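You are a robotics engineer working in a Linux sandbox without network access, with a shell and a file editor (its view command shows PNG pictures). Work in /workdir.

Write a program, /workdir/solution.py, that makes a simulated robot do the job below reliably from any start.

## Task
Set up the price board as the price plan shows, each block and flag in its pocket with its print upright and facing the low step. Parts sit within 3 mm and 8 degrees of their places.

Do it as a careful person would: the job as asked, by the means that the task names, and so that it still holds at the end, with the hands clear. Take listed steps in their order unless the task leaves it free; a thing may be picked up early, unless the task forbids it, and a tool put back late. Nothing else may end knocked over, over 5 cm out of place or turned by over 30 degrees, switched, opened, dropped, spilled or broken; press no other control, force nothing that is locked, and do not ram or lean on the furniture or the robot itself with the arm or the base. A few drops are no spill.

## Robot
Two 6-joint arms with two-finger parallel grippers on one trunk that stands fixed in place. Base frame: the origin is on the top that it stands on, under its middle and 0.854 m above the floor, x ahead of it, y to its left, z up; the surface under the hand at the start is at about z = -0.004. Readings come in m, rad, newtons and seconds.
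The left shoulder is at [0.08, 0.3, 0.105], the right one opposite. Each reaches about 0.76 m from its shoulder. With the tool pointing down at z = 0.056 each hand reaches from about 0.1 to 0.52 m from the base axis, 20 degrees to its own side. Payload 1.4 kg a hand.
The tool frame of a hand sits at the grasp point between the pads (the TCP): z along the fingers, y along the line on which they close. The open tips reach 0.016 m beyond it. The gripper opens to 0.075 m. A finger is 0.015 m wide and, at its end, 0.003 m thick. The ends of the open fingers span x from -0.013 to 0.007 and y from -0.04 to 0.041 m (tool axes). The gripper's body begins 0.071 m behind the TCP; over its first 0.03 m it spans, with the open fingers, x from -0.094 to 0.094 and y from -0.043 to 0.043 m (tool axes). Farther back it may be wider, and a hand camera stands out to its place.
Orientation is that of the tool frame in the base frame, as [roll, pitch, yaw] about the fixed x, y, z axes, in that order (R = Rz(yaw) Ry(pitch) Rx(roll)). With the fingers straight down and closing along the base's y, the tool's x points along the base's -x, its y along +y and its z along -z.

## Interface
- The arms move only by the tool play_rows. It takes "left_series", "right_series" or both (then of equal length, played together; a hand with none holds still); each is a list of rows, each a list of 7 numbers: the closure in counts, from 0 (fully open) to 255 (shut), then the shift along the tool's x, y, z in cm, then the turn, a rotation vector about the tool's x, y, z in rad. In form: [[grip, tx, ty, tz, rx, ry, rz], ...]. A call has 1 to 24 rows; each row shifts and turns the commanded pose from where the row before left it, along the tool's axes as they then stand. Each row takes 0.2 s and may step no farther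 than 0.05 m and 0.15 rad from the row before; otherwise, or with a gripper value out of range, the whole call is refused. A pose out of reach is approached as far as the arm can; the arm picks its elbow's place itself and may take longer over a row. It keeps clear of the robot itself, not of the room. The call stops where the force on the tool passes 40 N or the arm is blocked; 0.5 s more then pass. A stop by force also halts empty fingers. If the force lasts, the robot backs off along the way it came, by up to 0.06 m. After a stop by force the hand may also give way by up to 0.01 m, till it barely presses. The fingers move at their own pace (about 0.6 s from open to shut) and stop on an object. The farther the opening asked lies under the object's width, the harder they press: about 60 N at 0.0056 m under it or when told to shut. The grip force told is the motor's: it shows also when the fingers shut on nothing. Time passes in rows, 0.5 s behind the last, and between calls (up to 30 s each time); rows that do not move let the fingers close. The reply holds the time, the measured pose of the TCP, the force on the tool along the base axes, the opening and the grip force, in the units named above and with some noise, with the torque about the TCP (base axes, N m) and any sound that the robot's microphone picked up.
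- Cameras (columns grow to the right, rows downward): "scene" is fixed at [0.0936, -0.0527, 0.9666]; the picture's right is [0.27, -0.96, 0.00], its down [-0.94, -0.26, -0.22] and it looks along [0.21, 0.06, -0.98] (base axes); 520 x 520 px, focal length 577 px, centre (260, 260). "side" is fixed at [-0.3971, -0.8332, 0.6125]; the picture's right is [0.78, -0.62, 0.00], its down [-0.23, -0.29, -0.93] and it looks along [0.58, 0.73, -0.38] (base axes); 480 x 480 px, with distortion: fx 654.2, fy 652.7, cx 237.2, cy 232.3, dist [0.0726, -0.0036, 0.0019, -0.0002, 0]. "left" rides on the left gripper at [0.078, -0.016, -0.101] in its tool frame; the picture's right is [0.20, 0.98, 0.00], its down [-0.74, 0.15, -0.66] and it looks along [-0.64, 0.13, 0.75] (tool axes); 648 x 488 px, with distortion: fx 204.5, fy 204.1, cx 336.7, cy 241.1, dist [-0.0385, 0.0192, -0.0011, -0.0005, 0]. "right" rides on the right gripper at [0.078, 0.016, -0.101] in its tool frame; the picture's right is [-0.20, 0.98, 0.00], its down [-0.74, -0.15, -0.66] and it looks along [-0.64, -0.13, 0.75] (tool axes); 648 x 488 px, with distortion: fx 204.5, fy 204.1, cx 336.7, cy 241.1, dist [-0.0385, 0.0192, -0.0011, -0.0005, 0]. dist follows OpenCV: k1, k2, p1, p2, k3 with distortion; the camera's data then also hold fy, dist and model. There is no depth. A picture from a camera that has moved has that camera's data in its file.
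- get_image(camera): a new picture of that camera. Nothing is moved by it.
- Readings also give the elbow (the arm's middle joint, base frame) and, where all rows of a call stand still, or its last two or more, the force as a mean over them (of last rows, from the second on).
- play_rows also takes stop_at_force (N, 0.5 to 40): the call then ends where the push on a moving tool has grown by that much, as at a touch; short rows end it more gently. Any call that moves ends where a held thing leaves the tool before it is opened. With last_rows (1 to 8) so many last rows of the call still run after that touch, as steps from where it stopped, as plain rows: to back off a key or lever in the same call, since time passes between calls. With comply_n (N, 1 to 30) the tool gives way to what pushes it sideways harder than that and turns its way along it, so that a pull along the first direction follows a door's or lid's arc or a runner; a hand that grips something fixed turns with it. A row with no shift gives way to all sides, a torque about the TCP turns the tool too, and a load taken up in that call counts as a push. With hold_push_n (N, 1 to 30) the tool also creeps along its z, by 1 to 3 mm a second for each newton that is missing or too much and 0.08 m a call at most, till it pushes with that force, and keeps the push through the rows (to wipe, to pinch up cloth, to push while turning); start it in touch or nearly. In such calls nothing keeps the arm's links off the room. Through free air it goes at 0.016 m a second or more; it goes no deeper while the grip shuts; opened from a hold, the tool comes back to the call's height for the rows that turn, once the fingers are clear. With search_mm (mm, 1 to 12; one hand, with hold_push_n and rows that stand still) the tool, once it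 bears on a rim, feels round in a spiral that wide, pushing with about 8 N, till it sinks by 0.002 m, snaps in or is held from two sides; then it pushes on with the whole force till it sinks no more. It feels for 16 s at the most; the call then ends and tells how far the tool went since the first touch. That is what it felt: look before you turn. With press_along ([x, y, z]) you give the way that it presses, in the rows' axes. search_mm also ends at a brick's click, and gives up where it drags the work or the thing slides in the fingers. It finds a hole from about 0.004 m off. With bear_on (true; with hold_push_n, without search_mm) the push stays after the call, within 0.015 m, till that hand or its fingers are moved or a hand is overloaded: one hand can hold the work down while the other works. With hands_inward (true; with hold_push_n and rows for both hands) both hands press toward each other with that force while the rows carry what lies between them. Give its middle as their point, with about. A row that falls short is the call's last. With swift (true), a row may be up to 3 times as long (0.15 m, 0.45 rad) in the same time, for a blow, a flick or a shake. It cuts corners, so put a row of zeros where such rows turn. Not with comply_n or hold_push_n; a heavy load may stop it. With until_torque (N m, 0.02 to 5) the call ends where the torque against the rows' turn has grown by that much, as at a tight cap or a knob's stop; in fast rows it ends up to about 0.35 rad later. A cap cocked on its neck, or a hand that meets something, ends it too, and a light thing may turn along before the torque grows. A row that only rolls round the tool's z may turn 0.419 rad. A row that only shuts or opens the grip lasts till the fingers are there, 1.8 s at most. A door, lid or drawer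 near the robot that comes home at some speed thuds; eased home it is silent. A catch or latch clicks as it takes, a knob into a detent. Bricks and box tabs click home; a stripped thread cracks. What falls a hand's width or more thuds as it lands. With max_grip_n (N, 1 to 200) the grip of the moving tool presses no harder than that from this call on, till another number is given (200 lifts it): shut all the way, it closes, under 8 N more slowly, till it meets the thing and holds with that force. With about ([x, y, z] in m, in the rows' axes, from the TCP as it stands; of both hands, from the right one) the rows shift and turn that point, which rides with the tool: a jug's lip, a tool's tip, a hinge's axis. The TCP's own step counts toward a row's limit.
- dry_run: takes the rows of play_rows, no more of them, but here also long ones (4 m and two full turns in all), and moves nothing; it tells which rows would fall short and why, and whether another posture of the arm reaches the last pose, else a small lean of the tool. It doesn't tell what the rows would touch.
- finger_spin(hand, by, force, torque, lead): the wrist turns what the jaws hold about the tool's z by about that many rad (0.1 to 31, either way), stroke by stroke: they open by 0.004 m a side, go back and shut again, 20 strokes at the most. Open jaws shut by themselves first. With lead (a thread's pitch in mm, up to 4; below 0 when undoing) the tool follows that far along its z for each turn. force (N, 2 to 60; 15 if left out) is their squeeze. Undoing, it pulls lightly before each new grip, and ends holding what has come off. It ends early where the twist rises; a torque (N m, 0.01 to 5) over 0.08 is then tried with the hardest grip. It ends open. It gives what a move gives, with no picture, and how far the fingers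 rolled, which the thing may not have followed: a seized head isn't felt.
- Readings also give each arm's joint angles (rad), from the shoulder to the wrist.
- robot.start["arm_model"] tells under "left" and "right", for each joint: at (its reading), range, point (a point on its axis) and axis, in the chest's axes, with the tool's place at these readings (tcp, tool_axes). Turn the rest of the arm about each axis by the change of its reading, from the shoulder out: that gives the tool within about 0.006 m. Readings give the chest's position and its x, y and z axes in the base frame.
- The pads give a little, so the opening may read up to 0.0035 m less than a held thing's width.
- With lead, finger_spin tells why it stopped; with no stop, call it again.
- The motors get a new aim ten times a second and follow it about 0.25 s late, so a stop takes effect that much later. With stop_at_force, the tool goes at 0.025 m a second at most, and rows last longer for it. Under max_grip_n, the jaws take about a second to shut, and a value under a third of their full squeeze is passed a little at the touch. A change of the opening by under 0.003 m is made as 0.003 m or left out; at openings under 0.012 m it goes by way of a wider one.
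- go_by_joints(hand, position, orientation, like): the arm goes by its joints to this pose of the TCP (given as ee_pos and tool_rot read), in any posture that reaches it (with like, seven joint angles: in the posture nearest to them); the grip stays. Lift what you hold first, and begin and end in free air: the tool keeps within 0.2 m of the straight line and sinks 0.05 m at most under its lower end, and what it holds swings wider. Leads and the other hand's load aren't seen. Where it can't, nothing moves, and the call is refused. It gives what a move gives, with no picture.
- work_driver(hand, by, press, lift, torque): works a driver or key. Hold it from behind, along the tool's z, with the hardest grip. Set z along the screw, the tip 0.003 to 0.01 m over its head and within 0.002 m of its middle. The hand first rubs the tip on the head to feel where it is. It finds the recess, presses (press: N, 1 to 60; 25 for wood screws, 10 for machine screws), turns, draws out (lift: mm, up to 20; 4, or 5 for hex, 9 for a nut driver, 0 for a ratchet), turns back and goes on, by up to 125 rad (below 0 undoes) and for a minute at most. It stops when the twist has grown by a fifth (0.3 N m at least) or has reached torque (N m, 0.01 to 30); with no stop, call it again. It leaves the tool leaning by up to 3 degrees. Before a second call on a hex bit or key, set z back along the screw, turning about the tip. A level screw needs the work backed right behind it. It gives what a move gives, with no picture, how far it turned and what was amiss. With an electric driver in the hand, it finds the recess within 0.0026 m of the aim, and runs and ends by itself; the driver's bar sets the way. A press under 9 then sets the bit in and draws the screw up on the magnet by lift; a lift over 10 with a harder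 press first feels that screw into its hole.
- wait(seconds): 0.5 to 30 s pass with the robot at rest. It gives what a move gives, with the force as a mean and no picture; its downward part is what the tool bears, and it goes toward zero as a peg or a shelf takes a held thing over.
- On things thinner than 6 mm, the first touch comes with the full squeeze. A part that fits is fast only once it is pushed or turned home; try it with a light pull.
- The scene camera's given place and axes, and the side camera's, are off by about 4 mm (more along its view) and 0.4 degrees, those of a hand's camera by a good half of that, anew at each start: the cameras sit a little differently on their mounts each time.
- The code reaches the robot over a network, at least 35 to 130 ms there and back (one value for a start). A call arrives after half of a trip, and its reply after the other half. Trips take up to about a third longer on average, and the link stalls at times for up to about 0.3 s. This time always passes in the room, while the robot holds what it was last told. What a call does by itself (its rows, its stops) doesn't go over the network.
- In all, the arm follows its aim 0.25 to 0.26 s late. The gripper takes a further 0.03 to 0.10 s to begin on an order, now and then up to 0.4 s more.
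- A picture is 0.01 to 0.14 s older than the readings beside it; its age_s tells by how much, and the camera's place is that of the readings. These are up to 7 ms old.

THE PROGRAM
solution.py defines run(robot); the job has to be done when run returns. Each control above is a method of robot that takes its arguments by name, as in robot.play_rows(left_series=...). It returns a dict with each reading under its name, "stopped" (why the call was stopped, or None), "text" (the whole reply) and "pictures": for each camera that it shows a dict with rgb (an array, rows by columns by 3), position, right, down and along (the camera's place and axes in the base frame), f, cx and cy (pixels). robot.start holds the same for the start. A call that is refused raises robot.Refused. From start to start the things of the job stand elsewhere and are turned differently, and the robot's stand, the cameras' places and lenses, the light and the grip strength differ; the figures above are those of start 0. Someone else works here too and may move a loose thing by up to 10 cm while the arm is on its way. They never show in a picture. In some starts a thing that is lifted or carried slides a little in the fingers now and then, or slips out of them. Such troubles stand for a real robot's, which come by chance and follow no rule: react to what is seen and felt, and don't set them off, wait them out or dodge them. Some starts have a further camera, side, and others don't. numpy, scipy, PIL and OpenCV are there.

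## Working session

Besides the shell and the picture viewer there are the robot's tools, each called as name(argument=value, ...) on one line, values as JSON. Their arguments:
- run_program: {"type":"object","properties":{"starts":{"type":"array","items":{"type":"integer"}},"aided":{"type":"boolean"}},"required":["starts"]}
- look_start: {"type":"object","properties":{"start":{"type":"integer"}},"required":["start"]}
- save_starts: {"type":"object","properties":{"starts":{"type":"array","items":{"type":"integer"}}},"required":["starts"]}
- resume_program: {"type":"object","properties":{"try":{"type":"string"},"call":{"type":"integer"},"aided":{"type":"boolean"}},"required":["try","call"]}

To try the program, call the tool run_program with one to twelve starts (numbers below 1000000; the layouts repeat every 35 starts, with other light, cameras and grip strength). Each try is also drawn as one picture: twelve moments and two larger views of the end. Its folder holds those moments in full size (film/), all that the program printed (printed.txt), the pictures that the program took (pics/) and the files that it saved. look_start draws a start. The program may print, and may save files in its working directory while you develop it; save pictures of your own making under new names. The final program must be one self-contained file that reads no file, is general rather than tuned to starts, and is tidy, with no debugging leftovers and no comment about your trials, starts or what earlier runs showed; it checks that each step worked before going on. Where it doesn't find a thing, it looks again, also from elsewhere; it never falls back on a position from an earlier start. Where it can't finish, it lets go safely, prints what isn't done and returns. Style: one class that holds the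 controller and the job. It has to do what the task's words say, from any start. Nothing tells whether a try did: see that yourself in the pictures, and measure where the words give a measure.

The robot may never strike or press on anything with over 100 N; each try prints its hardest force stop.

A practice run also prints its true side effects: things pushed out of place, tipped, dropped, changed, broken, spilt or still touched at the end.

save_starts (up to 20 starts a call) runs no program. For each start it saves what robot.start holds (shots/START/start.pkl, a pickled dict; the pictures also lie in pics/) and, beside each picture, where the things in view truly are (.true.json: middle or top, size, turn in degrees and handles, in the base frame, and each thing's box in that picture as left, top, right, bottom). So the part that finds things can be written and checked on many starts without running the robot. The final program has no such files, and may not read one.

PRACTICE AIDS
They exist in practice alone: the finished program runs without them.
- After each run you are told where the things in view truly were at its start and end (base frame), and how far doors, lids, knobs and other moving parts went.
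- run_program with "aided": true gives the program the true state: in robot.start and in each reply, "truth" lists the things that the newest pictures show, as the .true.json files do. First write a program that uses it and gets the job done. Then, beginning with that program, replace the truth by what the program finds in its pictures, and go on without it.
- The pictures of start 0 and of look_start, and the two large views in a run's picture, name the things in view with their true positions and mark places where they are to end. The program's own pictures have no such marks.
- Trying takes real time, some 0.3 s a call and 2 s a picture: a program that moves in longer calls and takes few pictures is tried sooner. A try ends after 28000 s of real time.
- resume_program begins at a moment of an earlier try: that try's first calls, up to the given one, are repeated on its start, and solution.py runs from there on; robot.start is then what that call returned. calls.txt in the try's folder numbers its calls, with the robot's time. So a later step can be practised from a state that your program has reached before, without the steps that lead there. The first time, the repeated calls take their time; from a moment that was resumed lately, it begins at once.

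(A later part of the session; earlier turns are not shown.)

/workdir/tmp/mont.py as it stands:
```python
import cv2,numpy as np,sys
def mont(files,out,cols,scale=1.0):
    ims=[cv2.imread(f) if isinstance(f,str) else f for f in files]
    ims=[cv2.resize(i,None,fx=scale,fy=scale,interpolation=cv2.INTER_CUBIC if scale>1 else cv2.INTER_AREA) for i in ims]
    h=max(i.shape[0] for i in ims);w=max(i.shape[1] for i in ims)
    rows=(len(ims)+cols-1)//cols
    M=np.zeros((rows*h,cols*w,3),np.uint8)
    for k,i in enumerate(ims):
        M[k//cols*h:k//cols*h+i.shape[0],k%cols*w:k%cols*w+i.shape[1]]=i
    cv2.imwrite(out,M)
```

```bash
cd /workdir && cat src/e_move.py src/f_plan.py
```

```text
    # ---- Where a hand is and where it can be ----

    def motor_pose(self, hand):
        """The tool's pose in the base frame as the motors read it."""
        axes = Rotation.from_euler("xyz", self.reading[f"{hand.name}_tool_rot"]).as_matrix()
        return posed(axes, 1000 * np.array(self.reading[f"{hand.name}_ee_pos"]))

    def width(self, hand):
        return 1000 * self.reading[f"{hand.name}_gripper_width"]

    def learn_drift(self, hand, tool):
        """Fits the gap between read and true tool poses to all sightings, the newest exactly."""
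        read = self.base @ self.motor_pose(hand)
        hand.sightings = [old for old in hand.sightings if not within(old[0], read, 12, 5)]
        hand.sightings = hand.sightings[-80:] + [(read, change_between(read, tool))]
        poses, gaps = (np.array(column) for column in zip(*hand.sightings))
        terms, keys = drift_terms(poses)
        terms, local = terms.reshape(-1, 12), np.square([4, 4, 4, 1.2, 1.2, 1.2])
        noise = np.diag([0.03] * (len(poses) - 1) + [1e-4])
        weights = np.linalg.solve(terms @ terms.T + np.kron(nearness(keys, keys) + noise, np.diag(local)), gaps.ravel())
        hand.drift = Record(errors=weights @ terms, keys=keys, bumps=weights.reshape(-1, 6) * local)

    def drift(self, hand, poses):
        if hand.drift is None:
            return np.zeros((len(poses), 6))
        terms, keys = drift_terms(poses)
        return terms @ hand.drift.errors + nearness(keys, hand.drift.keys) @ hand.drift.bumps

    def tool(self, hand):
        """The tool's true pose."""
        read = (self.base @ self.motor_pose(hand))[None]
        return nudged(read, self.drift(hand, read))[0]

    def aims_for(self, hand, tools):
        """What the motors read when the tool truly has these poses."""
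        rough = nudged(tools, -self.drift(hand, tools))
        return inv(self.base) @ nudged(tools, -self.drift(hand, rough))

    def leeway(self, hand, tools):
        """How far, in degrees, the joints stay from their limits at each pose."""
        angles, _ = arm_angles(hand.arm, self.aims_for(hand, tools))
        return np.degrees(np.minimum(angles - hand.arm.limits[:, 0], hand.arm.limits[:, 1] - angles).min(1))

    def heading(self, hand, place):
        """The frame at a place whose x points away from the arm's foot."""
        x, y, _ = place - moved(self.base, hand.arm.foot)
        return frame(place, (0, 0, np.degrees(np.arctan2(y, x))))

    def eased(self, hand, tool):
        """The pose, leaned in or out about a held part's foot as little as needed to be within reach."""
        leans = np.array(sorted(np.arange(-30, 61, 1.5), key=abs))
        turns = -np.outer(leans, self.heading(hand, tool[:3, 3])[:3, 1])
        tools = nudged(tool @ PIVOT, np.c_[0 * turns, turns]) @ inv(PIVOT)
        return tools[np.minimum(self.leeway(hand, tools), 2).argmax()]

    def hanging(self, hand, place, roll=0, lean=0):
        """The pose at a place with the fingers down and the camera toward the arm's foot."""
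        return self.eased(hand, self.heading(hand, np.asarray(place, float))
                          @ frame(turn=(0, 180 - lean, 0)) @ frame(turn=(0, 0, roll)))

    def clearance(self, hand, tools, opening, but=None):
        """The least distance of the hand and what it holds from anything, at each pose."""
        fingers = FINGER_POINTS + (0, opening / 2, 0)
        points = np.r_[fingers, fingers * (1, -1, 1)]
        if hand.part and hand.part is not but:
            points = np.r_[points, corners(hand.hold, hand.part.size), corners(hand.hold, hand.part.size * (0.3, 1, 1))]
        balls = np.r_[np.c_[points, np.zeros(len(points))], HAND_BALLS, [(88, -18 * hand.side, -112, 22)]]
        points = balls[:, :3] @ tools[:, :3, :3].transpose(0, 2, 1) + tools[:, None, :3, 3]
        _, axis = arm_angles(hand.arm, inv(self.base) @ tools)
        motor = tools[:, :3, 3] + tools[:, :3, :3] @ hand.arm.wrist + 65 * axis @ self.base[:3, :3].T
        points, radii = np.concatenate([points, motor[:, None]], 1), np.append(balls[:, 3], 42)

        lean = np.radians(PLAN_LEAN)
        room = (PLAN_FOOT - 6 - points[..., 1]) * np.cos(lean) + points[..., 2] * np.sin(lean)
        rim = np.abs((np.abs(points[..., :2]) - TRAY / 2).max(-1) + 2)
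        room = np.minimum(room, np.hypot(np.maximum(rim - 2, 0), np.maximum(points[..., 2] - TRAY_RIM, 0)))
        room = np.minimum(room, points[..., 2] - TABLE * (np.abs(points[..., :2]) > TRAY / 2).any(-1))
        boxes = self.step_boxes(self.board) + [(frame(middle), size) for middle, size in KEEP_OUT]
        for pose, size in boxes + [(part.pose, part.size) for part in self.standing(but)]:
            near = np.abs(points - pose[:3, 3]).max(-1) < norm(size) / 2 + radii + 25
            room[near] = np.minimum(room[near], distance_to_box(points[near], pose, size))
        return (room - radii).min(1)

    # ---- Moving ----

    def rows(self, hand, aims):
        """The rows that lead a hand from its present command through poses of the base frame."""
        closure = round(255 * (1 - hand.opening / FULL_OPENING))
        steps = [change_between(np.eye(4), inv(last) @ aim) for last, aim in zip([hand.aim, *aims], aims)]
        return {f"{hand.name}_series": [[closure, *np.r_[step[:3] / 10, np.radians(step[3:])].tolist()]
                                        for step in steps]}

    def play(self, hand, aims, pace=30):
        """Commands a hand through poses of the base frame; tells whether it ran to the end."""
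        path = []
        for last, aim in zip([hand.aim, *aims], aims):
            change = change_between(last, aim)
            count = int(max(norm(change[:3]) / pace, norm(change[3:]) / 8)) + 1
            path += [nudged(last, change * k / count) for k in range(1, count + 1)]
        hand.parked = False
        while path:
            piece, path = path[:24], path[24:]
            self.reading = self.robot.play_rows(**self.rows(hand, piece))
            hand.aim = piece[-1]
            if self.reading["stopped"] or "out of reach" in self.reading["text"]:
                hand.aim = self.motor_pose(hand)
                return False
        return True

    def can_reach(self, hand, tool):
        """Asks the robot whether the hand can take this pose, clear of the robot itself."""
        aims = self.aims_for(hand, np.array(self.line(hand, self.tool(hand), tool))[::-4][::-1])
        return "last pose" not in self.robot.dry_run(**self.rows(hand, aims))["text"]

    def move(self, hand, tools, pace=30, lag=np.zeros(6)):
        """Moves a hand through poses of the world, commanding it beyond them by the lag."""
        return self.play(hand, nudged(self.aims_for(hand, np.array(tools)), lag), pace)

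    def lag(self, hand):
        """By how much the hand now trails its command."""
        return np.clip(change_between(self.motor_pose(hand), hand.aim), -6, 6)

    def settle(self, hand, tool, tolerance):
        """Corrects the hand's pose until it is that near to this one; its height counts less."""
        for _ in range(4):
            error = change_between(self.tool(hand) @ PIVOT, tool @ PIVOT) * (1, 1, 0.4, 0.4, 0.4, 0.7)
            if norm(error) < tolerance or not self.move(hand, [tool], 10, self.lag(hand)):
                break

    def grip(self, hand, opening):
        hand.opening = min(opening, FULL_OPENING)
        self.play(hand, [hand.aim] * 2)

    def line(self, hand, start, end):
        """Reachable poses along a straight line, the wrist turning the way that it can."""
        down = frame(turn=(0, 180, 0))
        first, last = (Rotation.from_matrix((inv(self.heading(hand, pose[:3, 3]) @ down) @ pose)[:3, :3])
                       .as_euler("YXZ") for pose in (start, end))
        count = int(max(apart(start, end)[0] / 28, np.degrees(norm(last - first)) / 7)) + 1
        return [self.eased(hand, self.heading(hand, start[:3, 3] + share * (end - start)[:3, 3]) @ down
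                           @ posed(Rotation.from_euler("YXZ", first + share * (last - first)).as_matrix()))
                for share in np.arange(1, count + 1) / count]

    def travel(self, hand, end):
        """Takes the hand up, across above all things and down to a pose."""
        start = self.tool(hand)
        margin = 14 if len(hand.sightings) > 3 else 24
        for height in np.arange(max(start[2, 3], end[2, 3]), 400, 10):
            rise, fall = (raised(pose, height - pose[2, 3]) for pose in (start, end))
            across = [self.eased(hand, rise)] + self.line(hand, rise, fall)
            if height > 145 or self.clearance(hand, np.array(across), self.width(hand)).min() > margin:
                break
        path = self.line(hand, start, rise) + across[1:] + self.line(hand, fall, end)
        arrived = self.move(hand, path)
        if arrived:
            hand.aim = nudged(hand.aim, 0.2 * change_between(hand.aim, self.motor_pose(hand)))
        return arrived

    def park(self, hand):
        if not hand.parked:
            hand.parked = self.travel(hand, self.hanging(hand, moved(self.base, REST * (1, hand.side, 1))))

    # ---- Choosing grasps ----

    def pose_costs(self, hand, tools, widths, part):
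        """How awkward it is to set down or take up a part with the tool at each pose."""
        tilt = np.degrees(np.arccos(np.clip(-tools[:, 2, 2], -1, 1)))
        costs = np.full(len(tools), np.inf)
        for width in np.unique(widths.round()):
            some = np.flatnonzero((tilt < 56) & (np.abs(tools[:, 2, 1]) < 0.5) & (widths.round() == width))
            if len(some):
                leeway = np.minimum(self.leeway(hand, tools[some]), self.leeway(hand, raised(tools[some], 22)))
                some, leeway = some[leeway > 1], leeway[leeway > 1]
            if len(some):
                room = np.min([self.clearance(hand, raised(tools[some], height), width + 7, part)
                               for height in (0, 12, 28)], 0)
                costs[some] = np.where(room > 1, np.exp(-(room - 2) / 3) + np.exp(-leeway / 5), np.inf)
        eyes = (tools @ hand.mount)[:, :3, 3]
        costs += (tilt / 40) ** 2 + (np.maximum(98 + tools[:, 2, 3] - eyes[:, 2], 0) / 28) ** 2
        costs += 1.5 * np.exp(-distance_to_box(eyes, frame(KEEP_OUT[0][0]), KEEP_OUT[0][1]) / 30)
        for failed in hand.setbacks:
            costs += np.exp(-np.square((tools - failed)[:, :3] / (0.7, 0.7, 0.7, 30)).sum((1, 2)))
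        return costs

    def free_spots(self, part, count):
        """Places on the tray with the most room around them, well apart."""
        x, y = np.meshgrid(*(np.arange(-half, half, 10) for half in TRAY / 2))
        places = np.c_[x.ravel(), y.ravel(), 0 * x.ravel() + 5]
        boxes = self.step_boxes(self.board) + [(other.pose, other.size) for other in self.standing(part)]
        room = np.min([distance_to_box(places, *box) for box in boxes]
                      + [(TRAY / 2 - np.abs(places[:, :2])).min(1)], 0)
        reach = np.max([norm(places - moved(self.base, hand.arm.foot), axis=1) for hand in self.hands], 0)
        merit = np.where(room > norm(part.size) / 2 + 6, np.minimum(room, 60) - 0.1 * reach, -np.inf)
        spots = []
        while len(spots) < count and np.isfinite(merit.max()):
            spots.append(places[merit.argmax()])
            merit[norm(places - spots[-1], axis=1) < 55] = -np.inf
        return spots

    def stopovers(self, part, turns, count):
        """Poses in which a part can be set down on the tray to be taken anew."""
        return [self.resting(posed(self.board[:3, :3], spot) @ turn, part.size)
                for spot in self.free_spots(part, count) for turn in turns]

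    def plan_leg(self, part, goals):
        """The first of the moves that bring a part to one of the goals, or None."""
        grasps = GRASPS[part.kind]
        poses, costs = [], []
        for more in ([part.pose] + goals + self.stopovers(part, SPINS[[0, 1, -1]], 2),
                     self.stopovers(part, SPINS, 4), self.stopovers(part, TURNS, 4),
                     self.stopovers(part, SPINS[1] @ TURNS, 4)):
            poses += more
            costs += [np.concatenate([self.pose_costs(hand, pose @ grasps.tools, grasps.widths, part)
                                      + grasps.costs / 2 for hand in self.hands]) for pose in more]
            if np.isinf(costs[0]).all() or np.isinf(costs[1:1 + len(goals)]).all():
                return None
            legs = 2 + np.array([(row + costs).min(1) for row in costs])
            total, before = shortest_path(legs, indices=0, return_predecessors=True)
            stop = 1 + total[1:1 + len(goals)].argmin()
            if np.isfinite(total[stop]):
                while before[stop] != 0:
                    stop = before[stop]
                hand, grasp = divmod((costs[0] + costs[stop]).argmin(), len(grasps.tools))
                return Record(part=part, hand=self.hands[hand], grasp=grasps.tools[grasp], end=poses[stop],
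                              width=grasps.widths[grasp], last=stop <= len(goals), cost=total[1])
        return None
```

```bash
cd /workdir && cat src/g_handle.py src/h_job.py src/y_run.py src/z_dev.py exp/full.py
```

```text
    # ---- Handling parts ----

    def holding(self, hand):
        """Tells whether the part is still in the fingers, and forgets it if it is not."""
        if hand.part and self.width(hand) < 6:
            self.forget(hand.part)
            hand.part = None
        return hand.part is not None

    def roomy_opening(self, hand, tool, width, part):
        """The opening that leaves the fingers the most room around a part."""
        tools = np.array([raised(tool, height) for height in (0, 12, 24)])
        return min(FULL_OPENING, width + max((8, 12, 16, 22), key=lambda extra: (
            extra / 6 + min(extra / 2, self.clearance(hand, tools, width + extra, part).min()))))

    def pick(self, leg):
        """Takes the part up if it still is as the leg was planned; tells whether it is held."""
        hand, part, planned, label = leg.hand, leg.part, leg.part.pose, leg.part.label
        hand.opening = self.roomy_opening(hand, planned @ leg.grasp, leg.width, part)
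        if not self.travel(hand, raised(planned @ leg.grasp, 34)):
            return False
        if not among(part, self.look(hand).found):
            self.forget(part)
        if not (among(part, self.loose_parts()) and part.label is label and within(planned, part.pose, 6, 8)):
            return False
        goal = part.pose @ leg.grasp
        self.move(hand, [self.eased(hand, raised(goal, height)) for height in (28, 24, 14, 2)], 10)
        if apart(self.tool(hand), goal)[0] < 9:
            self.settle(hand, goal, 1.1)
            self.grip(hand, 0)
            if -4 < self.width(hand) - leg.width < 1.5:
                hand.part, hand.hold = part, inv(leg.grasp)
                hand.hold[[0, 2], 3] = (inv(self.tool(hand)) @ part.pose)[[0, 2], 3]
                return True
            self.grip(hand, max(leg.width, self.width(hand)) + 10)
        self.withdraw(hand)
        return False

    def withdraw(self, hand):
        """Lifts the open hand off a part and looks at it."""
        tool = self.tool(hand)
        self.move(hand, [self.eased(hand, raised(tool, height)) for height in (12, 24, 40)], 12)
        return self.look(hand)

    def bring(self, hand, pose):
        """Carries the held part to a pose in free air; gives the picture from there, or None."""
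        self.move(hand, [self.eased(hand, raised(self.tool(hand), 16))], 8)
        arrived = self.holding(hand) and self.travel(hand, pose @ inv(hand.hold))
        if not self.holding(hand):
            self.grip(hand, FULL_OPENING)
        view = self.look(hand)
        return view if arrived and hand.part else None

    def can_lay(self, hand, pose):
        """Tells whether the part, as it now lies in the fingers, can be lowered into a pose."""
        tools = np.array([raised(pose, height) for height in (2, 12)]) @ inv(hand.hold)
        return (self.has_room(hand.part, pose) and within(tools[1], self.eased(hand, tools[1]), 5, 4)
                and self.clearance(hand, tools, self.width(hand) + 5, hand.part).min() > 0)

    def release(self, hand):
        """Lets the part go, and keeps it in mind only if it is then seen to be there."""
        if self.holding(hand):
            part, hand.part = hand.part, None
            part.pose = self.settled(self.tool(hand) @ hand.hold, part.size)
            self.grip(hand, self.width(hand) + 9)
            if not among(part, self.withdraw(hand).found):
                self.forget(part)

    def set_down(self, hand, pose=None):
        """Stands the held part on the tray in this pose or, failing that, wherever it can."""
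        part = hand.part
        for attempt in range(3):
            if attempt or pose is None:
                flat = levelled(posed((self.tool(hand) @ hand.hold)[:3, :3]))
                choices = np.array(self.stopovers(part, SPINS @ flat, 5))
                widths = np.full(len(choices), self.width(hand))
                pose = choices[self.pose_costs(hand, choices @ inv(hand.hold), widths, part).argmin()]
            self.bring(hand, raised(pose, 14))
            if not self.holding(hand):
                return
            if self.can_lay(hand, pose):
                break
        self.move(hand, [self.eased(hand, raised(pose, height) @ inv(hand.hold)) for height in (6, 1, -2, -4)], 8)
        self.release(hand)

    def has_room(self, part, pose):
        """Tells whether no other part is where this one would be."""
        points = moved(pose, LATTICE * part.size)
        return all(distance_to_box(points, other.pose, other.size).min() > 2 for other in self.standing(part))

    def insert(self, hand, pocket):
        """Lowers the held part into its pocket, lining it up anew whenever it bears on the rim."""
        depth, offset = POCKET_DEPTH[pocket.kind], np.zeros(2)

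        def tool_at(height, shift=(0, 0)):
            return self.eased(hand, frame((*(offset + shift), height)) @ self.seat(pocket) @ inv(hand.hold))

        def can_go_on(view):
            return view and view.shows_board and self.can_lay(hand, self.seat(pocket))

        view = self.bring(hand, raised(self.seat(pocket), depth + 12))
        for radius in (0, 0, 3, 4.5, 4.5):
            if not can_go_on(view):
                break
            self.move(hand, [tool_at(depth + 9), tool_at(depth + 5)], 6)
            self.settle(hand, tool_at(depth + 4), 1.5)
            if not (self.holding(hand) and can_go_on(self.look(hand))):
                break
            self.settle(hand, tool_at(depth + 1.5), 0.7)
            circles = [tool_at(depth - 2 - turn / 4, radius * np.array([np.cos(turn), np.sin(turn)]))
                       for turn in np.radians(np.arange(0, 720, 45)) if radius]
            self.move(hand, circles + [tool_at(0), tool_at(-6)], 3, self.lag(hand) * (1, 1, 0, 1, 1, 1))
            if not self.holding(hand):
                break
            view = self.look(hand)
            miss = change_between(self.seat(pocket), hand.part.pose)
            print("miss", miss.round(1))
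            if miss[2] < depth - 4.5 and norm(miss[:2]) < 4:
                return self.release(hand)
            # Pictures err most along the line of sight, and the rim's known height shows by how much.
            sight = (hand.part.pose - view.pose)[:3, 3]
            offset = np.clip(0.7 * (miss[2] - depth) * sight[:2] / sight[2], -2, 2)
        if self.holding(hand):
            self.set_down(hand)

    # ---- Looking around ----

    def make_way(self, hand=None):
        """Parks all hands but this one."""
        for other in self.hands:
            if other is not hand:
                self.park(other)

    def views_of(self, points, count, margin=0, lean=0):
        """Yields hand pictures from one place after another, each of the points seen least so far."""
        choices, weights = [], np.ones(len(points))
        blocking = self.solids(Record(solids=[]))
        for hand in self.hands:
            own = self.hand_solids(hand, np.eye(4))
            tools = np.array([self.hanging(hand, (x, y, 115), roll, lean) for x in range(-210, 211, 60)
                              for y in (-130, -70, -10, 50) for roll in (-90, -45, 0, 45, 90)])
            safe = (self.clearance(hand, tools, FULL_OPENING) > 24) & (-tools[:, 2, 2] > np.cos(np.radians(lean + 26)))
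            for tool in tools[safe & (self.leeway(hand, tools) > 1)]:
                camera = tool @ hand.mount
                seen = in_picture(hand.view, pixels(hand.view, points, camera), 15)
                seen &= ~hidden(points, camera[:3, 3], blocking + [planes @ inv(tool) for planes in own])
                worth = seen / np.sqrt(np.maximum(norm(points - camera[:3, 3], axis=1), 200))
                choices.append(Record(hand=hand, tool=tool, eye=camera[:3, 3], seen=seen, worth=worth))
        for _ in range(count):
            best = max(choices, key=lambda choice: (choice.worth @ weights) * (choice.seen @ weights))
            choices = [choice for choice in choices if norm(choice.eye - best.eye) > 50]
            weights[best.seen] *= 0.2
            self.make_way(best.hand)
            best.hand.opening = FULL_OPENING
            self.travel(best.hand, best.tool)
            yield self.look(best.hand, margin)

    def overview(self, margin=0):
        self.make_way()
        view = self.picture("scene")
        view.pose = self.scene_camera
        if self.fit_board(view, self.board, (3, 2))[1] < 0.3:
            self.find_board(view)
        self.survey(view, margin)

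    def missing(self):
        """How many of the plan's tiles have no known part."""
        return sum(max(0, sum(pocket.label is label for pocket in self.pockets)
                       - sum(part.label is label for part in self.parts)) for label in self.labels)

    def search(self):
        """Looks for the missing parts on the tray and around it."""
        self.overview()
        if self.missing():
            self.overview(150)
        if self.missing():
            places = np.array([(x, y, 0) for x in range(-270, 271, 30) for y in range(-210, 151, 30)], float)
            places[:, 2] = [self.ground(place) + 20 for place in places]
            any(not self.missing() for _ in self.views_of(places, 6, 100))

    def examine(self, part):
        """Looks at a part from several sides until it is clear what it is and how it lies."""
        faces = moved(part.pose, np.r_[np.eye(3), -np.eye(3)] * (part.size / 2 + 0.1))
        any(part.certainty > 0.08 or not among(part, self.parts) for _ in self.views_of(faces, 4))
        part.examined = True

    def inspect(self):
        """Looks the board over, reads each part on it anew and forgets any that isn't found."""
        unseen = [part for part in self.parts if self.ground(part.pose[:3, 3]) > 0]
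        for part in unseen:
            part.votes, part.certainty = part.votes / 2, min(part.certainty, 0.5)
        fronts = [moved(self.seat(pocket), np.multiply(SIZES[pocket.kind], (0, -0.5, 0.55))) for pocket in self.pockets]
        for view in self.views_of(np.array(fronts), 4):
            unseen = [part for part in unseen if not among(part, view.found)]
            if not unseen:
                return
        for part in unseen:
            self.forget(part)

    # ---- The job ----

    def clear_view(self):
        """Lifts both hands and draws them back to where they hide nothing."""
        for hand in self.hands:
            lifted = raised(hand.aim, 30)
            rest = self.hanging(hand, REST * (1, hand.side, 1))
            hand.parked = self.play(hand, self.line(hand, hand.aim, lifted) + self.line(hand, lifted, rest))

    def prepare(self):
        """Finds the tray, the board, the plan and the parts; tells whether work can begin."""
        self.clear_view()
        for _ in range(3):
            view = self.picture("scene")
            if self.find_tray(view) and self.find_board(view):
                break
        else:
            return False
        if self.read_plan(view):
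            self.survey(view)
        for hand in self.hands:
            self.make_way(hand)
            for roll in (0, 70 * hand.side):
                self.travel(hand, self.hanging(hand, (-130 * hand.side, 10, 120), roll))
                self.look(hand)
        points = moved(SHEET, [(x, up, 0) for x in range(-140, 141, 35) for up in range(90, 251, 40)])
        return bool(self.pockets) or any(self.pockets for _ in self.views_of(points, 8, lean=35))

    def next_leg(self):
        """The next move toward the first open pocket that can be served, or None."""
        loose = self.loose_parts()
        wanted = [(pocket, part) for pocket in sorted(self.open_pockets(), key=lambda pocket: pocket.tries // 5)
                  for part in sorted(loose, key=lambda part: apart(part.pose, self.seat(pocket))[0])
                  if part.label is pocket.label and pocket.tries < 15]
        for aside in (False, True):
            for pocket, part in wanted:
                goals = [self.seat(pocket)] if self.has_room(part, self.seat(pocket)) else []
                if aside:
                    flat = levelled(posed(part.pose[:3, :3]))
                    goals = self.stopovers(part, SPINS @ flat, 3) if self.ground(part.pose[:3, 3]) > 0 else []
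                leg = goals and self.plan_leg(part, goals)
                if leg:
                    leg.pocket, leg.seating = pocket, leg.last and not aside
                    return leg
        return None

    def carry_out(self, leg):
        """Makes one move, and remembers the pose at which it failed, if it does."""
        hand, start, end = leg.hand, leg.part.pose @ leg.grasp, leg.end @ leg.grasp
        self.make_way(hand)
        blocked = [tool for tool in (start, end) if not self.can_reach(hand, raised(tool, -3))]
        leg.pocket.tries += 0.25 if blocked else 1
        if blocked or not self.pick(leg):
            hand.setbacks += blocked or [start]
        elif leg.seating:
            self.insert(hand, leg.pocket)
            if among(leg.pocket, self.open_pockets()):
                hand.setbacks.append(end)
        else:
            self.set_down(hand, leg.end)

    def work(self):
        """Fills the pockets, and goes on until a look over the board finds nothing amiss."""
        given_up = 0
        for _ in range(4):
            while True:
                if self.missing() > given_up:
                    self.search()
                given_up = self.missing()
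                leg = self.next_leg()
                if leg is None:
                    break
                if leg.part.certainty < 0.03 and not leg.part.examined:
                    self.examine(leg.part)
                else:
                    self.carry_out(leg)
            self.inspect()
            if not self.open_pockets():
                return
            given_up = 0

    def run(self):
        try:
            if self.prepare():
                self.work()
        finally:
            for hand in self.hands:
                if self.holding(hand):
                    self.set_down(hand)
            if self.board is not None:
                self.make_way()
        self.report()

    def report(self):
        if not self.pockets:
            print("Not done: the board or the plan could not be found.")
        for pocket in self.open_pockets():
            print(f"Not done: the {pocket.kind} pocket at {pocket.x} mm on step {pocket.step + 1}.")


def run(robot):
    PriceBoardJob(robot).run()


import pickle, time, traceback, copy
SNAPS = {}
LOG = []
NOTES = open("notes.txt", "w")
np.set_printoptions(precision=1, suppress=True, linewidth=200)
def note(*a):
    print(len(LOG), *a, file=NOTES, flush=True)
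class Tap:
    def __init__(s, robot):
        s.r, s.start, s.Refused = robot, robot.start, robot.Refused
    def __getattr__(s, name):
        def call(**kw):
            out = getattr(s.r, name)(**kw)
            LOG.append((name, kw, out))
            if out.get("stopped") or "out of reach" in out["text"] or any("sound" in k or "heard" in k for k in out):
                note("REPLY", out.get("stopped"), [(k, v) for k, v in out.items() if "reach" in k or "sound" in k or "heard" in k])
            return out
        return call
def wrap(name, show):
    old = getattr(PriceBoardJob, name)
    def new(self, *a, **k):
        pre = show(self, None, True, *a, **k)
        out = old(self, *a, **k)
        show(self, out, pre if pre is not None else False, *a, **k)
        return out
    setattr(PriceBoardJob, name, new)
def pname(J, p):
    return dict((id(k.label), n) for k, n in zip(J.pockets, "BRS521959888sn")).get(id(p.label), "?")
def s_look(J, v, pre, hand, margin=0):
    if pre is True:
        SNAPS[len(LOG) + 1] = copy.deepcopy({k: v for k, v in J.__dict__.items() if k not in ("robot", "reading")}, {id(l): l for l in J.labels + [h.view for h in J.hands]})
        return (J.tool(hand), hand.hold, J.board)
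    note("look", hand.name[0], v.tool[:3, 3].round(), int(v.placed), "%.2f" % v.share, v.count, "inn", change_between(pre[0], v.tool),
         *(("hold %.2f" % v.hold_share, change_between(pre[1], hand.hold)) if hand.part else ()), "brd", int(v.shows_board), change_between(pre[2], J.board)[[0, 1, 5]])
wrap("look", s_look)
wrap("forget", lambda J, o, pre, p: note("forget", pname(J, p), p.pose[:3, 3]) if pre is True else None)
def s_pick(J, o, pre, leg):
    if pre is True:
        g = leg.grasp
        note("PICK", pname(J, leg.part), leg.part.pose[:3, 3], "cert %.2f" % leg.part.certainty, leg.hand.name, "uvw"[np.abs(g[:3, 1]).argmax()], round(np.degrees(np.arccos(-g[2, 2]))), "to", leg.end[:3, 3], "t=%.0f" % J.reading["time_s"])
    else:
        note("picked", o, "w %.1f" % J.width(leg.hand), leg.hand.hold[:3, 3] if o else "")
wrap("pick", s_pick)
def s_disc(J, o, pre, v, colour, margin=0):
    if pre is True: return (len(J.parts),)
    for p in J.parts[pre[0]:]:
        if len(LOG) > 5: note("NEW", pname(J, p), change_between(np.eye(4), p.pose), "share %.2f cert %.2f" % (p.share, p.certainty))
wrap("discover", s_disc)
for _n in ("search", "examine", "inspect", "set_down", "overview"):
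    wrap(_n, lambda J, o, pre, *a, _n=_n: note(_n.upper(), "ASIDE" if _n == "set_down" and len(a) == 1 else "") if pre is True else None)
def s_ins(J, o, pre, hand, pk):
    if pre is True: return (hand.part,)
    note("SEATED", J.sits_in(pre[0], pk) and among(pre[0], J.parts), change_between(J.seat(pk), pre[0].pose))
wrap("insert", s_ins)
wrap("can_reach", lambda J, o, pre, h, t: note("BLOCKED", h.name, t[:3, 3]) if pre is not True and not o else None)
wrap("read_plan", lambda J, o, pre, v: note("PLAN", o, len(J.labels)) if pre is not True else None)
def run(robot):
    tap = Tap(robot)
    t0 = time.time()
    try:
        main(tap)
    except Exception:
        traceback.print_exc(file=NOTES); print(traceback.format_exc()[-600:])
    note("END real %.0f cpu %.0f" % (time.time() - t0, time.process_time()))
    for _, _, out in LOG:
        for p in out.get("pictures", {}).values():
            p["rgb"] = cv2.imencode(".png", p["rgb"])[1]
    pickle.dump((robot.start, LOG, SNAPS), open("log.pkl", "wb"))
def main(robot):
    J = PriceBoardJob(robot)
    J.run()
    note("OPEN", len(J.open_pockets()), "parts", len(J.parts))
    J.picture("scene")
```

```bash
cd /workdir && ls tmp runs && cat tmp/rep.py tmp/lib.py tmp/v.py tmp/ed.py
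```

```text
runs:
003_start27
004_start0
005_start11
005_start19
005_start27
005_start3
006_start0
006b
007_start0
007_start4
008_start0
009_start2
009_start22
009_start4
010_start16
010_start19
010_start33
010_start7

tmp:
ba0.py
ba1.pkl
ba1.py
ba2.pkl
ba2.py
ba3.py
ba4.py
ed.py
fing.py
fing2.py
geo.py
lib.py
m0.png
m1.png
mont.py
reach.py
rep.py
s0.png
sol.py
t_all.py
t_cat.py
t_col.py
t_col2.py
t_dry.py
t_hold.py
t_loc.py
t_loc2.py
t_m.py
t_m2.py
t_map.py
t_miss.py
t_mosaic.py
t_plan.py
t_plan2.py
t_planner.py
t_print.py
t_prof.py
t_pv.py
t_scale.py
t_scene.py
t_seat.py
t_size.py
t_tray.py
t_tray2.py
t_tray3.py
t_trayoff.py
t_truth.py
t_votes.py
t_zoom.py
v.py
xbase.py
import sys,glob,re,shutil,os
for d in sorted(glob.glob(f'/workdir/runs/{sys.argv[1]}*')):
    shutil.rmtree(d+'/pics',ignore_errors=True)
    if not os.path.exists(d+'/notes.txt'): continue
    out=[]
    for l in open(d+'/notes.txt'):
        l=re.sub(r'\[\s+','[',re.sub(r'\s+',' ',l.strip())); w=l.split()
        if len(w)<2 or not w[0].isdigit(): out.append('\n'+l); continue
        n,k=w[:2]; vec=[[float(x) for x in v.split()] for v in re.findall(r'\[([-\d. ]+)\]',l)]
        if k=='look':
            m=re.search(r'\] (\d) ([\d.]+) (\d+)',l); h=re.search(r'hold ([\d.]+)',l)
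            if m[1]=='0' or float(m[2])<0.55: out.append(f'<{n} view {m[1]} {m[2]} {m[3]}>')
            if h and (float(h[1])<0.6 or max(map(abs,vec[2][:3]))>3 or max(map(abs,vec[2][3:]))>5): out.append(f'<{n} hold {h[1]} {vec[2][0]} {vec[2][2]} {vec[2][4]}>')
        elif k=='PICK':
            m=re.search(r'(left|right) (\w) (\d+)',l); out.append(f'| {n}:{w[2]} {m[1][0].upper()}{m[2]}{m[3]}')
        elif k=='picked':
            if w[2]=='False': out.append('NOPICK')
        elif k=='miss': out.append('m%.0f'%vec[0][2])
        elif k=='SEATED': out.append('ok' if w[2]=='True' else f'UNSEATED{n}{vec[0]}')
        elif k=='SET_DOWN' and len(w)==2: out.append('dn')
        elif k=='NEW' and int(n)<28: out.append('+'+w[2])
        elif k=='NEW': out.append(f'NEW{n} {w[2]} '+str([round(x) for x in vec[0]]).replace(' ',''))
        elif k=='forget': out.append(f'forget{n} {w[2]}')
        elif k=='PLAN': out.append('P'+w[2][0]+w[3])
        else: out.append(l[:150])
    print(d.split('/')[-1],' '.join(out),'\n')
import sys,glob,pickle,time
sys.path.insert(0,'/workdir/tmp')
open('/workdir/tmp/sol.py','w').write(''.join(open(f).read() for f in sorted(glob.glob('/workdir/src/[a-y]_*.py'))))
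from sol import *
import sol, geo
from mont import mont
np.set_printoptions(precision=2,suppress=True,linewidth=200)
def overlay(J,v,extra=None,k=1):
    im=np.clip(v.rgb,0,255).astype(np.uint8)[...,::-1].copy()
    im=cv2.resize(im,None,fx=k,fy=k,interpolation=cv2.INTER_CUBIC)
    e,s=J.landmarks(v,v.pose,2) if extra is None else extra
    f=find_edges(v,v.pose,e,s,2)
    if f is None: return im
    P=pixels(v,f.points); m=((P-f.spots)*f.normal).sum(1)
    for p,w,d in zip(P,f.weight,m):
        c=(0,0,255) if w==0 else (0,255,0) if abs(d)<0.5 else (0,255,255) if d>0 else (255,255,0)
        x,y=((p+.5)*k).astype(int); im[y:y+2,x:x+2]=c
    return im
import copy
_cache={}
def runlog(run):
    if run not in _cache: _cache[run]=pickle.load(open(glob.glob(f'/workdir/runs/{run}/log.pkl')[0],'rb'))
    return _cache[run]
def pic(run,n):
    name,kw,out=runlog(run)[1][n-1]; p=dict(out['pictures'][kw['camera']]); p['rgb']=cv2.imdecode(p['rgb'],1); return p
def snap(run,n):
    st,L,S=runlog(run)
    J=PriceBoardJob.__new__(PriceBoardJob); J.__dict__.update(copy.deepcopy(S[n]))
    J.reading=[o for nm,_,o in L[:n] if nm!='get_image'][-1]
    cam=L[n-1][1]['camera']
    if ('K',run) not in _cache:
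        K=PriceBoardJob(Record(start=st)); v=make_view(pic(run,3)); K.find_tray(v); K.read_plan(v); _cache['K',run]=K
    for p,q in zip(J.pockets[::-1],_cache['K',run].pockets[::-1]): p.label.ink=q.label.ink
    J.__dict__.setdefault('tray',np.eye(4))
    for h in J.hands: h.__dict__.setdefault('setbacks',[])
    J.robot=Record(get_image=lambda camera:{'pictures':{camera:pic(run,n)}})
    return J,J.hands[cam=='right']
def draw(J,v,k=1):
    im=overlay(J,v,None,k)
    for h in J.hands:
        if h.part:
            for p,*_ in box_edges(h.part.pose,h.part.size,v.pose[:3,3],'any','other',1.5,True):
                x,y=((pixels(v,p)+.5)*k).astype(int); im[y:y+1,x:x+1]=(255,0,255)
    return im
from lib import *
ims=[]
crop='-c' in sys.argv
for a in sys.argv[1:]:
    if a[0]=='-': continue
    run,idx=a.split(':')
    for n in map(int,idx.split(',')):
        J,h=snap(run,n); g=J.tool(h); v=J.look(h)
        print(run,n,v.placed,'%.2f'%v.share,v.count,change_between(g,v.tool),getattr(v,'hold_share',''))
        im=draw(J,v,2)[250:650,440:870] if crop else draw(J,v)[:400]
        ims.append(cv2.putText(im.copy(),str(n),(5,20),0,.6,(0,255,255),2))
import os
if os.path.exists('m0.png'): os.remove('m0.png')
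mont(ims,'m0.png',3 if crop else 2,1)
def sub(path, old, new):
    path = '/workdir/src/' + path
    s = open(path).read()
    assert s.count(old) == 1, (path, s.count(old), old[:60])
    open(path, 'w').write(s.replace(old, new))
def method(path, name, new):
    """Replace a whole method/function."""
    import re
    path = '/workdir/src/' + path
    s = open(path).read()
    m = re.search(r'^( *)def %s\(.*?(?=^\s*\n(?:\1def |\1@|\1# ----|[A-Za-z])|\Z)' % name, s, re.S | re.M)
    assert m, name
    open(path, 'w').write(s[:m.start()] + new.lstrip('\n') + s[m.end():])
```

```bash
cd /workdir && awk '$1>=295' runs/010_start33/notes.txt | cut -c1-220
```

```text
295 look r [189. -81.  68.] 1 0.86 370 inn [-0.6 -0.5  0.3 -0.1 -0.   0.1] hold 0.89 [ 1.1 -0.2  0.5  0.  -1.4 -0. ] brd 1 [-0.  -0.1  0. ]
297 look r [189. -81.  61.] 1 0.84 348 inn [ 0.7  0.6  0.1 -0.1  0.1 -0.3] hold 0.98 [ 0.2  0.  -0.5  0.  -0.2 -0. ] brd 1 [-0.  -0.1  0. ]
301 look r [187. -82.  48.] 1 0.80 325 inn [-0.5 -0.3 -0.1  0.  -0.   0.3] hold 1.00 [-0.2  0.1  0.6  0.   0.5 -0. ] brd 1 [-0. -0.  0.]
301 miss [-0.8  0.3  0.2  0.7 -0.1  0.1]
304 look r [186. -81.  82.] 1 0.84 391 inn [ 0.   0.1 -0.2  0.   0.1  0. ] brd 1 [ 0. -0.  0.]
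304 SEATED True [-0.4  0.5  0.  -0.   0.  -0.1]
306 PICK 8 [-214.8  106.6   13. ] cert 0.80 right v 35 to [ 188.2 -129.7   23. ] t=399
308 look r [-204.  102.   56.] 1 0.84 88 inn [-0.3 -2.3  0.4 -0.7 -1.  -0.8] brd 0 [0. 0. 0.]
312 picked True w 24.9 [ 0.3 -0.  20. ]
315 look r [ 189. -128.   64.] 1 0.61 501 inn [-11.9  -0.5   1.9  -0.4   2.8  -0.6] hold 0.75 [-2.3  0.   0.8 -0.  -0.1  0. ] brd 1 [ 0.1 -0.  -0. ]
321 look r [ 188. -128.   64.] 1 0.63 497 inn [-1.5  0.7  1.5  0.6  0.6 -0. ] hold 0.87 [-0.3 -0.1  0.4 -0.   0.2  0. ] brd 1 [-0.  -0.2  0.1]
327 look r [ 188. -126.   63.] 1 0.66 495 inn [ 0.6  1.7  2.   0.2  0.  -0.1] hold 0.86 [-0.4 -0.   0.  -0.  -1.2  0.1] brd 1 [0.1 0.  0. ]
327 miss [-14.9   3.6  24.7  -0.    2.2  -0.4]
333 look r [ 208. -137.   47.] 1 0.53 419 inn [-1.3 -2.4 -3.3 -1.  -0.5  0.4] hold 0.93 [-0.7 -0.4  0.2 -0.  -0.9 -0. ] brd 1 [0. 0. 0.]
339 look r [ 206. -131.   47.] 1 0.56 389 inn [ 1.   0.7  0.7  0.4 -0.1 -0.2] hold 1.00 [-0.2  0.   0.3 -0.  -0.2  0. ] brd 1 [0. 0. 0.]
339 miss [ 2.7  0.   7.7  0.5 -0.1 -1.2]
342 look r [ 202. -131.   49.] 1 0.53 422 inn [-0.3 -1.2 -1.8 -0.4  0.1  0.3] hold 0.93 [ 0.5 -0.1 -0.4 -0.   0.1  0. ] brd 1 [-0.  -0.3  0.1]
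344 look r [ 202. -130.   39.] 1 0.49 317 inn [ 1.1  0.3  0.   0.1  0.1 -0.1] hold 1.00 [-0.2  0.1  0.2 -0.  -0.3  0. ] brd 0 [0. 0. 0.]
344 miss [-1.5  0.8 -0.4 -0.1  0.7 -0.3]
347 look r [ 202. -134.   74.] 1 0.69 552 inn [-0.3 -1.7 -1.9 -0.4 -0.   0.2] brd 1 [ 0.   0.1 -0.1]
347 SEATED True [ 0.4 -0.   0.  -0.   0.  -0.5]
349 PICK s [195.8  66.7  19. ] cert 0.89 right v 0 to [55.9  5.5 49. ] t=450
351 look r [195.  65.  73.] 1 0.69 408 inn [-1.4 -0.9 -1.2 -0.5  0.5  0.2] brd 1 [ 0.   0.1 -0. ]
354 picked True w 11.2 [-0.1 -0.  18. ]
357 look r [56.  5. 92.] 1 0.72 436 inn [ 0.7 -0.3 -0.2 -0.5  0.1  0.4] hold 0.73 [ 0.6 -0.2  0.4  0.  -0.1 -0. ] brd 1 [ 0.2 -0.  -0.1]
359 look r [56.  5. 84.] 1 0.73 420 inn [-0.  -0.1  0.1 -0.   0.2 -0. ] hold 0.89 [ 0.  -0.1 -0.  -0.   0.  -0. ] brd 1 [ 0. -0. -0.]
362 look r [56.  5. 67.] 1 0.74 389 inn [ 0.2 -0.1  0.9  0.2  0.  -0.1] hold 0.70 [ 0.   0.  -0.2  0.  -0.3  0. ] brd 1 [-0. -0. -0.]
362 miss [-0.2 -0.1 -0.2  0.5  0.5 -0.1]
365 look r [ 56.   5. 104.] 1 0.70 476 inn [-0.3  0.2 -0.  -0.1 -0.2  0.2] brd 1 [ 0.  -0.1  0. ]
365 SEATED True [ 0.5  0.  -0.   0.  -0.  -0.3]
367 PICK n [196.2 126.1  19. ] cert 0.81 right v 0 to [156.3   5.8  49. ] t=470
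369 look r [196. 126.  73.] 1 0.66 331 inn [-1.6 -0.6 -0.  -0.5  0.4  0.1] brd 1 [ 0.  -0.1  0. ]
372 picked True w 11.2 [ 0.1 -0.  18.3]
375 look r [157.   5.  89.] 1 0.62 576 inn [ 0.4 -1.1 -1.3 -0.2  0.2  0.3] hold 0.73 [ 0.  -0.4  0.5  0.2 -0.2 -0.1] brd 1 [-0.4 -0.1  0.2]
377 look r [155.   6.  85.] 1 0.68 565 inn [ 0.   0.4  0.3  0.  -0.1 -0. ] hold 0.89 [-0.   0.   0.1  0.  -0.  -0. ] brd 1 [-0.2  0.  -0.1]
380 look r [155.   6.  67.] 1 0.66 496 inn [ 0.  -0.2  0.5  0.1 -0.1 -0.1] hold 0.75 [-0.1  0.1 -0.1 -0.  -0.4  0. ] brd 1 [ 0.1 -0.1  0.1]
380 miss [-0.2  0.2 -0.6  0.4  0.2 -0.3]
383 look r [155.   4. 101.] 1 0.66 622 inn [-0.2 -0.4  0.5  0.3  0.1  0.3] brd 1 [-0.2  0.  -0. ]
383 SEATED True [ 0.4  0.3 -0.   0.  -0.  -0.1]
385 PICK 5 [122.9 -32.8  39.1] cert 0.79 right v 0 to [123.6 -34.4  39. ] t=491
387 look r [125. -36.  86.] 1 0.64 638 inn [ 1.3 -0.7 -1.3  0.3 -0.3 -0. ] brd 1 [-0.1  0.2 -0.2]
391 picked True w 25.2 [-1.6 -0.  14.9]
394 look r [124. -35.  76.] 1 0.65 570 inn [-1.  -0.9  0.7  0.2  0.1  0.1] hold 0.94 [-1.5  0.1  1.4  0.2 -4.6 -0.1] brd 1 [-0.1  0.1 -0.2]
396 look r [126. -34.  70.] 1 0.70 537 inn [ 0.4  1.2  0.1 -0.1 -0.  -0.3] hold 0.85 [-0.1 -0.1  0.   0.1 -0.3 -0.1] brd 1 [-0.  0. -0.]
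399 look r [125. -35.  56.] 1 0.69 495 inn [-0.2 -0.6  0.4 -0.1 -0.   0.1] hold 0.77 [-0.1  0.1  0.5  0.1  1.2 -0.1] brd 1 [ 0. -0. -0.]
399 miss [-0.4 -1.   0.5  0.2 -1.2  0.2]
402 look r [123. -33.  91.] 1 0.74 601 inn [-0.8  0.5 -0.3  0.   0.1 -0.1] brd 1 [-0.  0. -0.]
402 SEATED True [ 0.1 -0.6 -0.  -0.  -0.   0.6]
402 INSPECT 
405 look l [ 27. -72. 112.] 1 0.61 625 inn [ 1.4 -0.1 -2.   1.7  0.6  0.7] brd 1 [ 0.1 -0.  -0.1]
406 OPEN 0 parts 14
407 END real 819 cpu 58
```

```bash
cd /workdir/tmp && python3 v.py 010_start33:315,321,327,333 && cat t_truth.py t_all.py
```

```text
010_start33 315 True 0.61 501 [-11.9   -0.46   1.9   -0.39   2.75  -0.57] 0.7492375108383332
010_start33 321 True 0.63 497 [-1.5   0.66  1.5   0.62  0.56 -0.03] 0.8739151268099211
010_start33 327 True 0.66 495 [ 0.65  1.71  2.01  0.22  0.02 -0.15] 0.8583560088905126
010_start33 333 True 0.53 419 [-1.29 -2.43 -3.31 -1.03 -0.46  0.36] 0.9256445758485153
from lib import *
def world(st):
    b=[t for t in st['truth'] if t['name'].startswith('bagels')][0]
    s=[t for t in st['truth'] if t['name'].startswith('rolls')][0]
    return frame(np.array(b['centre'])*1000,(0,0,b['yaw']))@frame((200,-164,-13))
def things(o): return o.get('truth') or []
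if __name__=='__main__':
  for run in sys.argv[1:]:
    st,L,S=runlog(run); W=inv(world(st)); last={}
    seats=np.array([(x,STEPS[s][0],STEPS[s][2]-POCKET_DEPTH[k]+SIZES[k][2]/2) for k,x,s in POCKETS])
    for n,(nm,kw,o) in enumerate(L,1):
        if nm!='get_image': continue
        held=None
        if n in S:
            for h in S[n]['hands']:
                if h.part: J,h=snap(run,n); held=(inv(J.board)@J.tool(h)@h.hold)[:3,3]
        for t in things(o):
            if not('block' in t['name'] or 'flag' in t['name']): continue
            p=moved(W,np.array(t['centre'])*1000); k=norm(seats-p,axis=1).argmin(); d=p-seats[k]
            if norm(d)>16 or (held is not None and norm(held-p)<14): continue
            if k in last and (norm(d-last[k][0])>2.1 or abs(t['tilt']-last[k][1])>2) or (k not in last and (d[2]>1.5 or t['tilt']>2)): print(run,n,'BRS521959888sn'[k],POCKETS[k][1:],d.round(),'tilt',t['tilt'])
            last[k]=d,t['tilt']
from lib import *
for run in sys.argv[1:]:
    run,_,sel=run.partition(':'); st,L,S=runlog(run); sh=[]; tray=np.eye(4); t0=time.time()
    for n in map(int,sel.split(',')) if sel else sorted(S):
        J,h=snap(run,n); names={id(p.label):c for p,c in zip(J.pockets,'BRS521959888sn')}
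        if 'tray' not in S[n]: J.tray=tray
        before=[(p,p.pose) for p in J.standing()]; v=J.look(h); sh.append(v.share); tray=J.tray
        ev=['-'+names[id(p.label)] for p,_ in before if not among(p,J.parts)]
        ev+=['~'+names[id(p.label)]+str(change_between(q,p.pose).round()) for p,q in before if not within(p.pose,q,3,6)]
        ev+=['+'+names.get(id(p.label),'?')+str(change_between(np.eye(4),p.pose).round()) for p in J.standing() if not among(p,[b for b,_ in before])]
        if (ev and n>20) or not v.placed: print(run,n,v.placed,*ev)
    print(run,np.percentile(sh,[0,5,25,50]),tray[:2,3],'%.2f s/look'%((time.time()-t0)/len(sh)))
```

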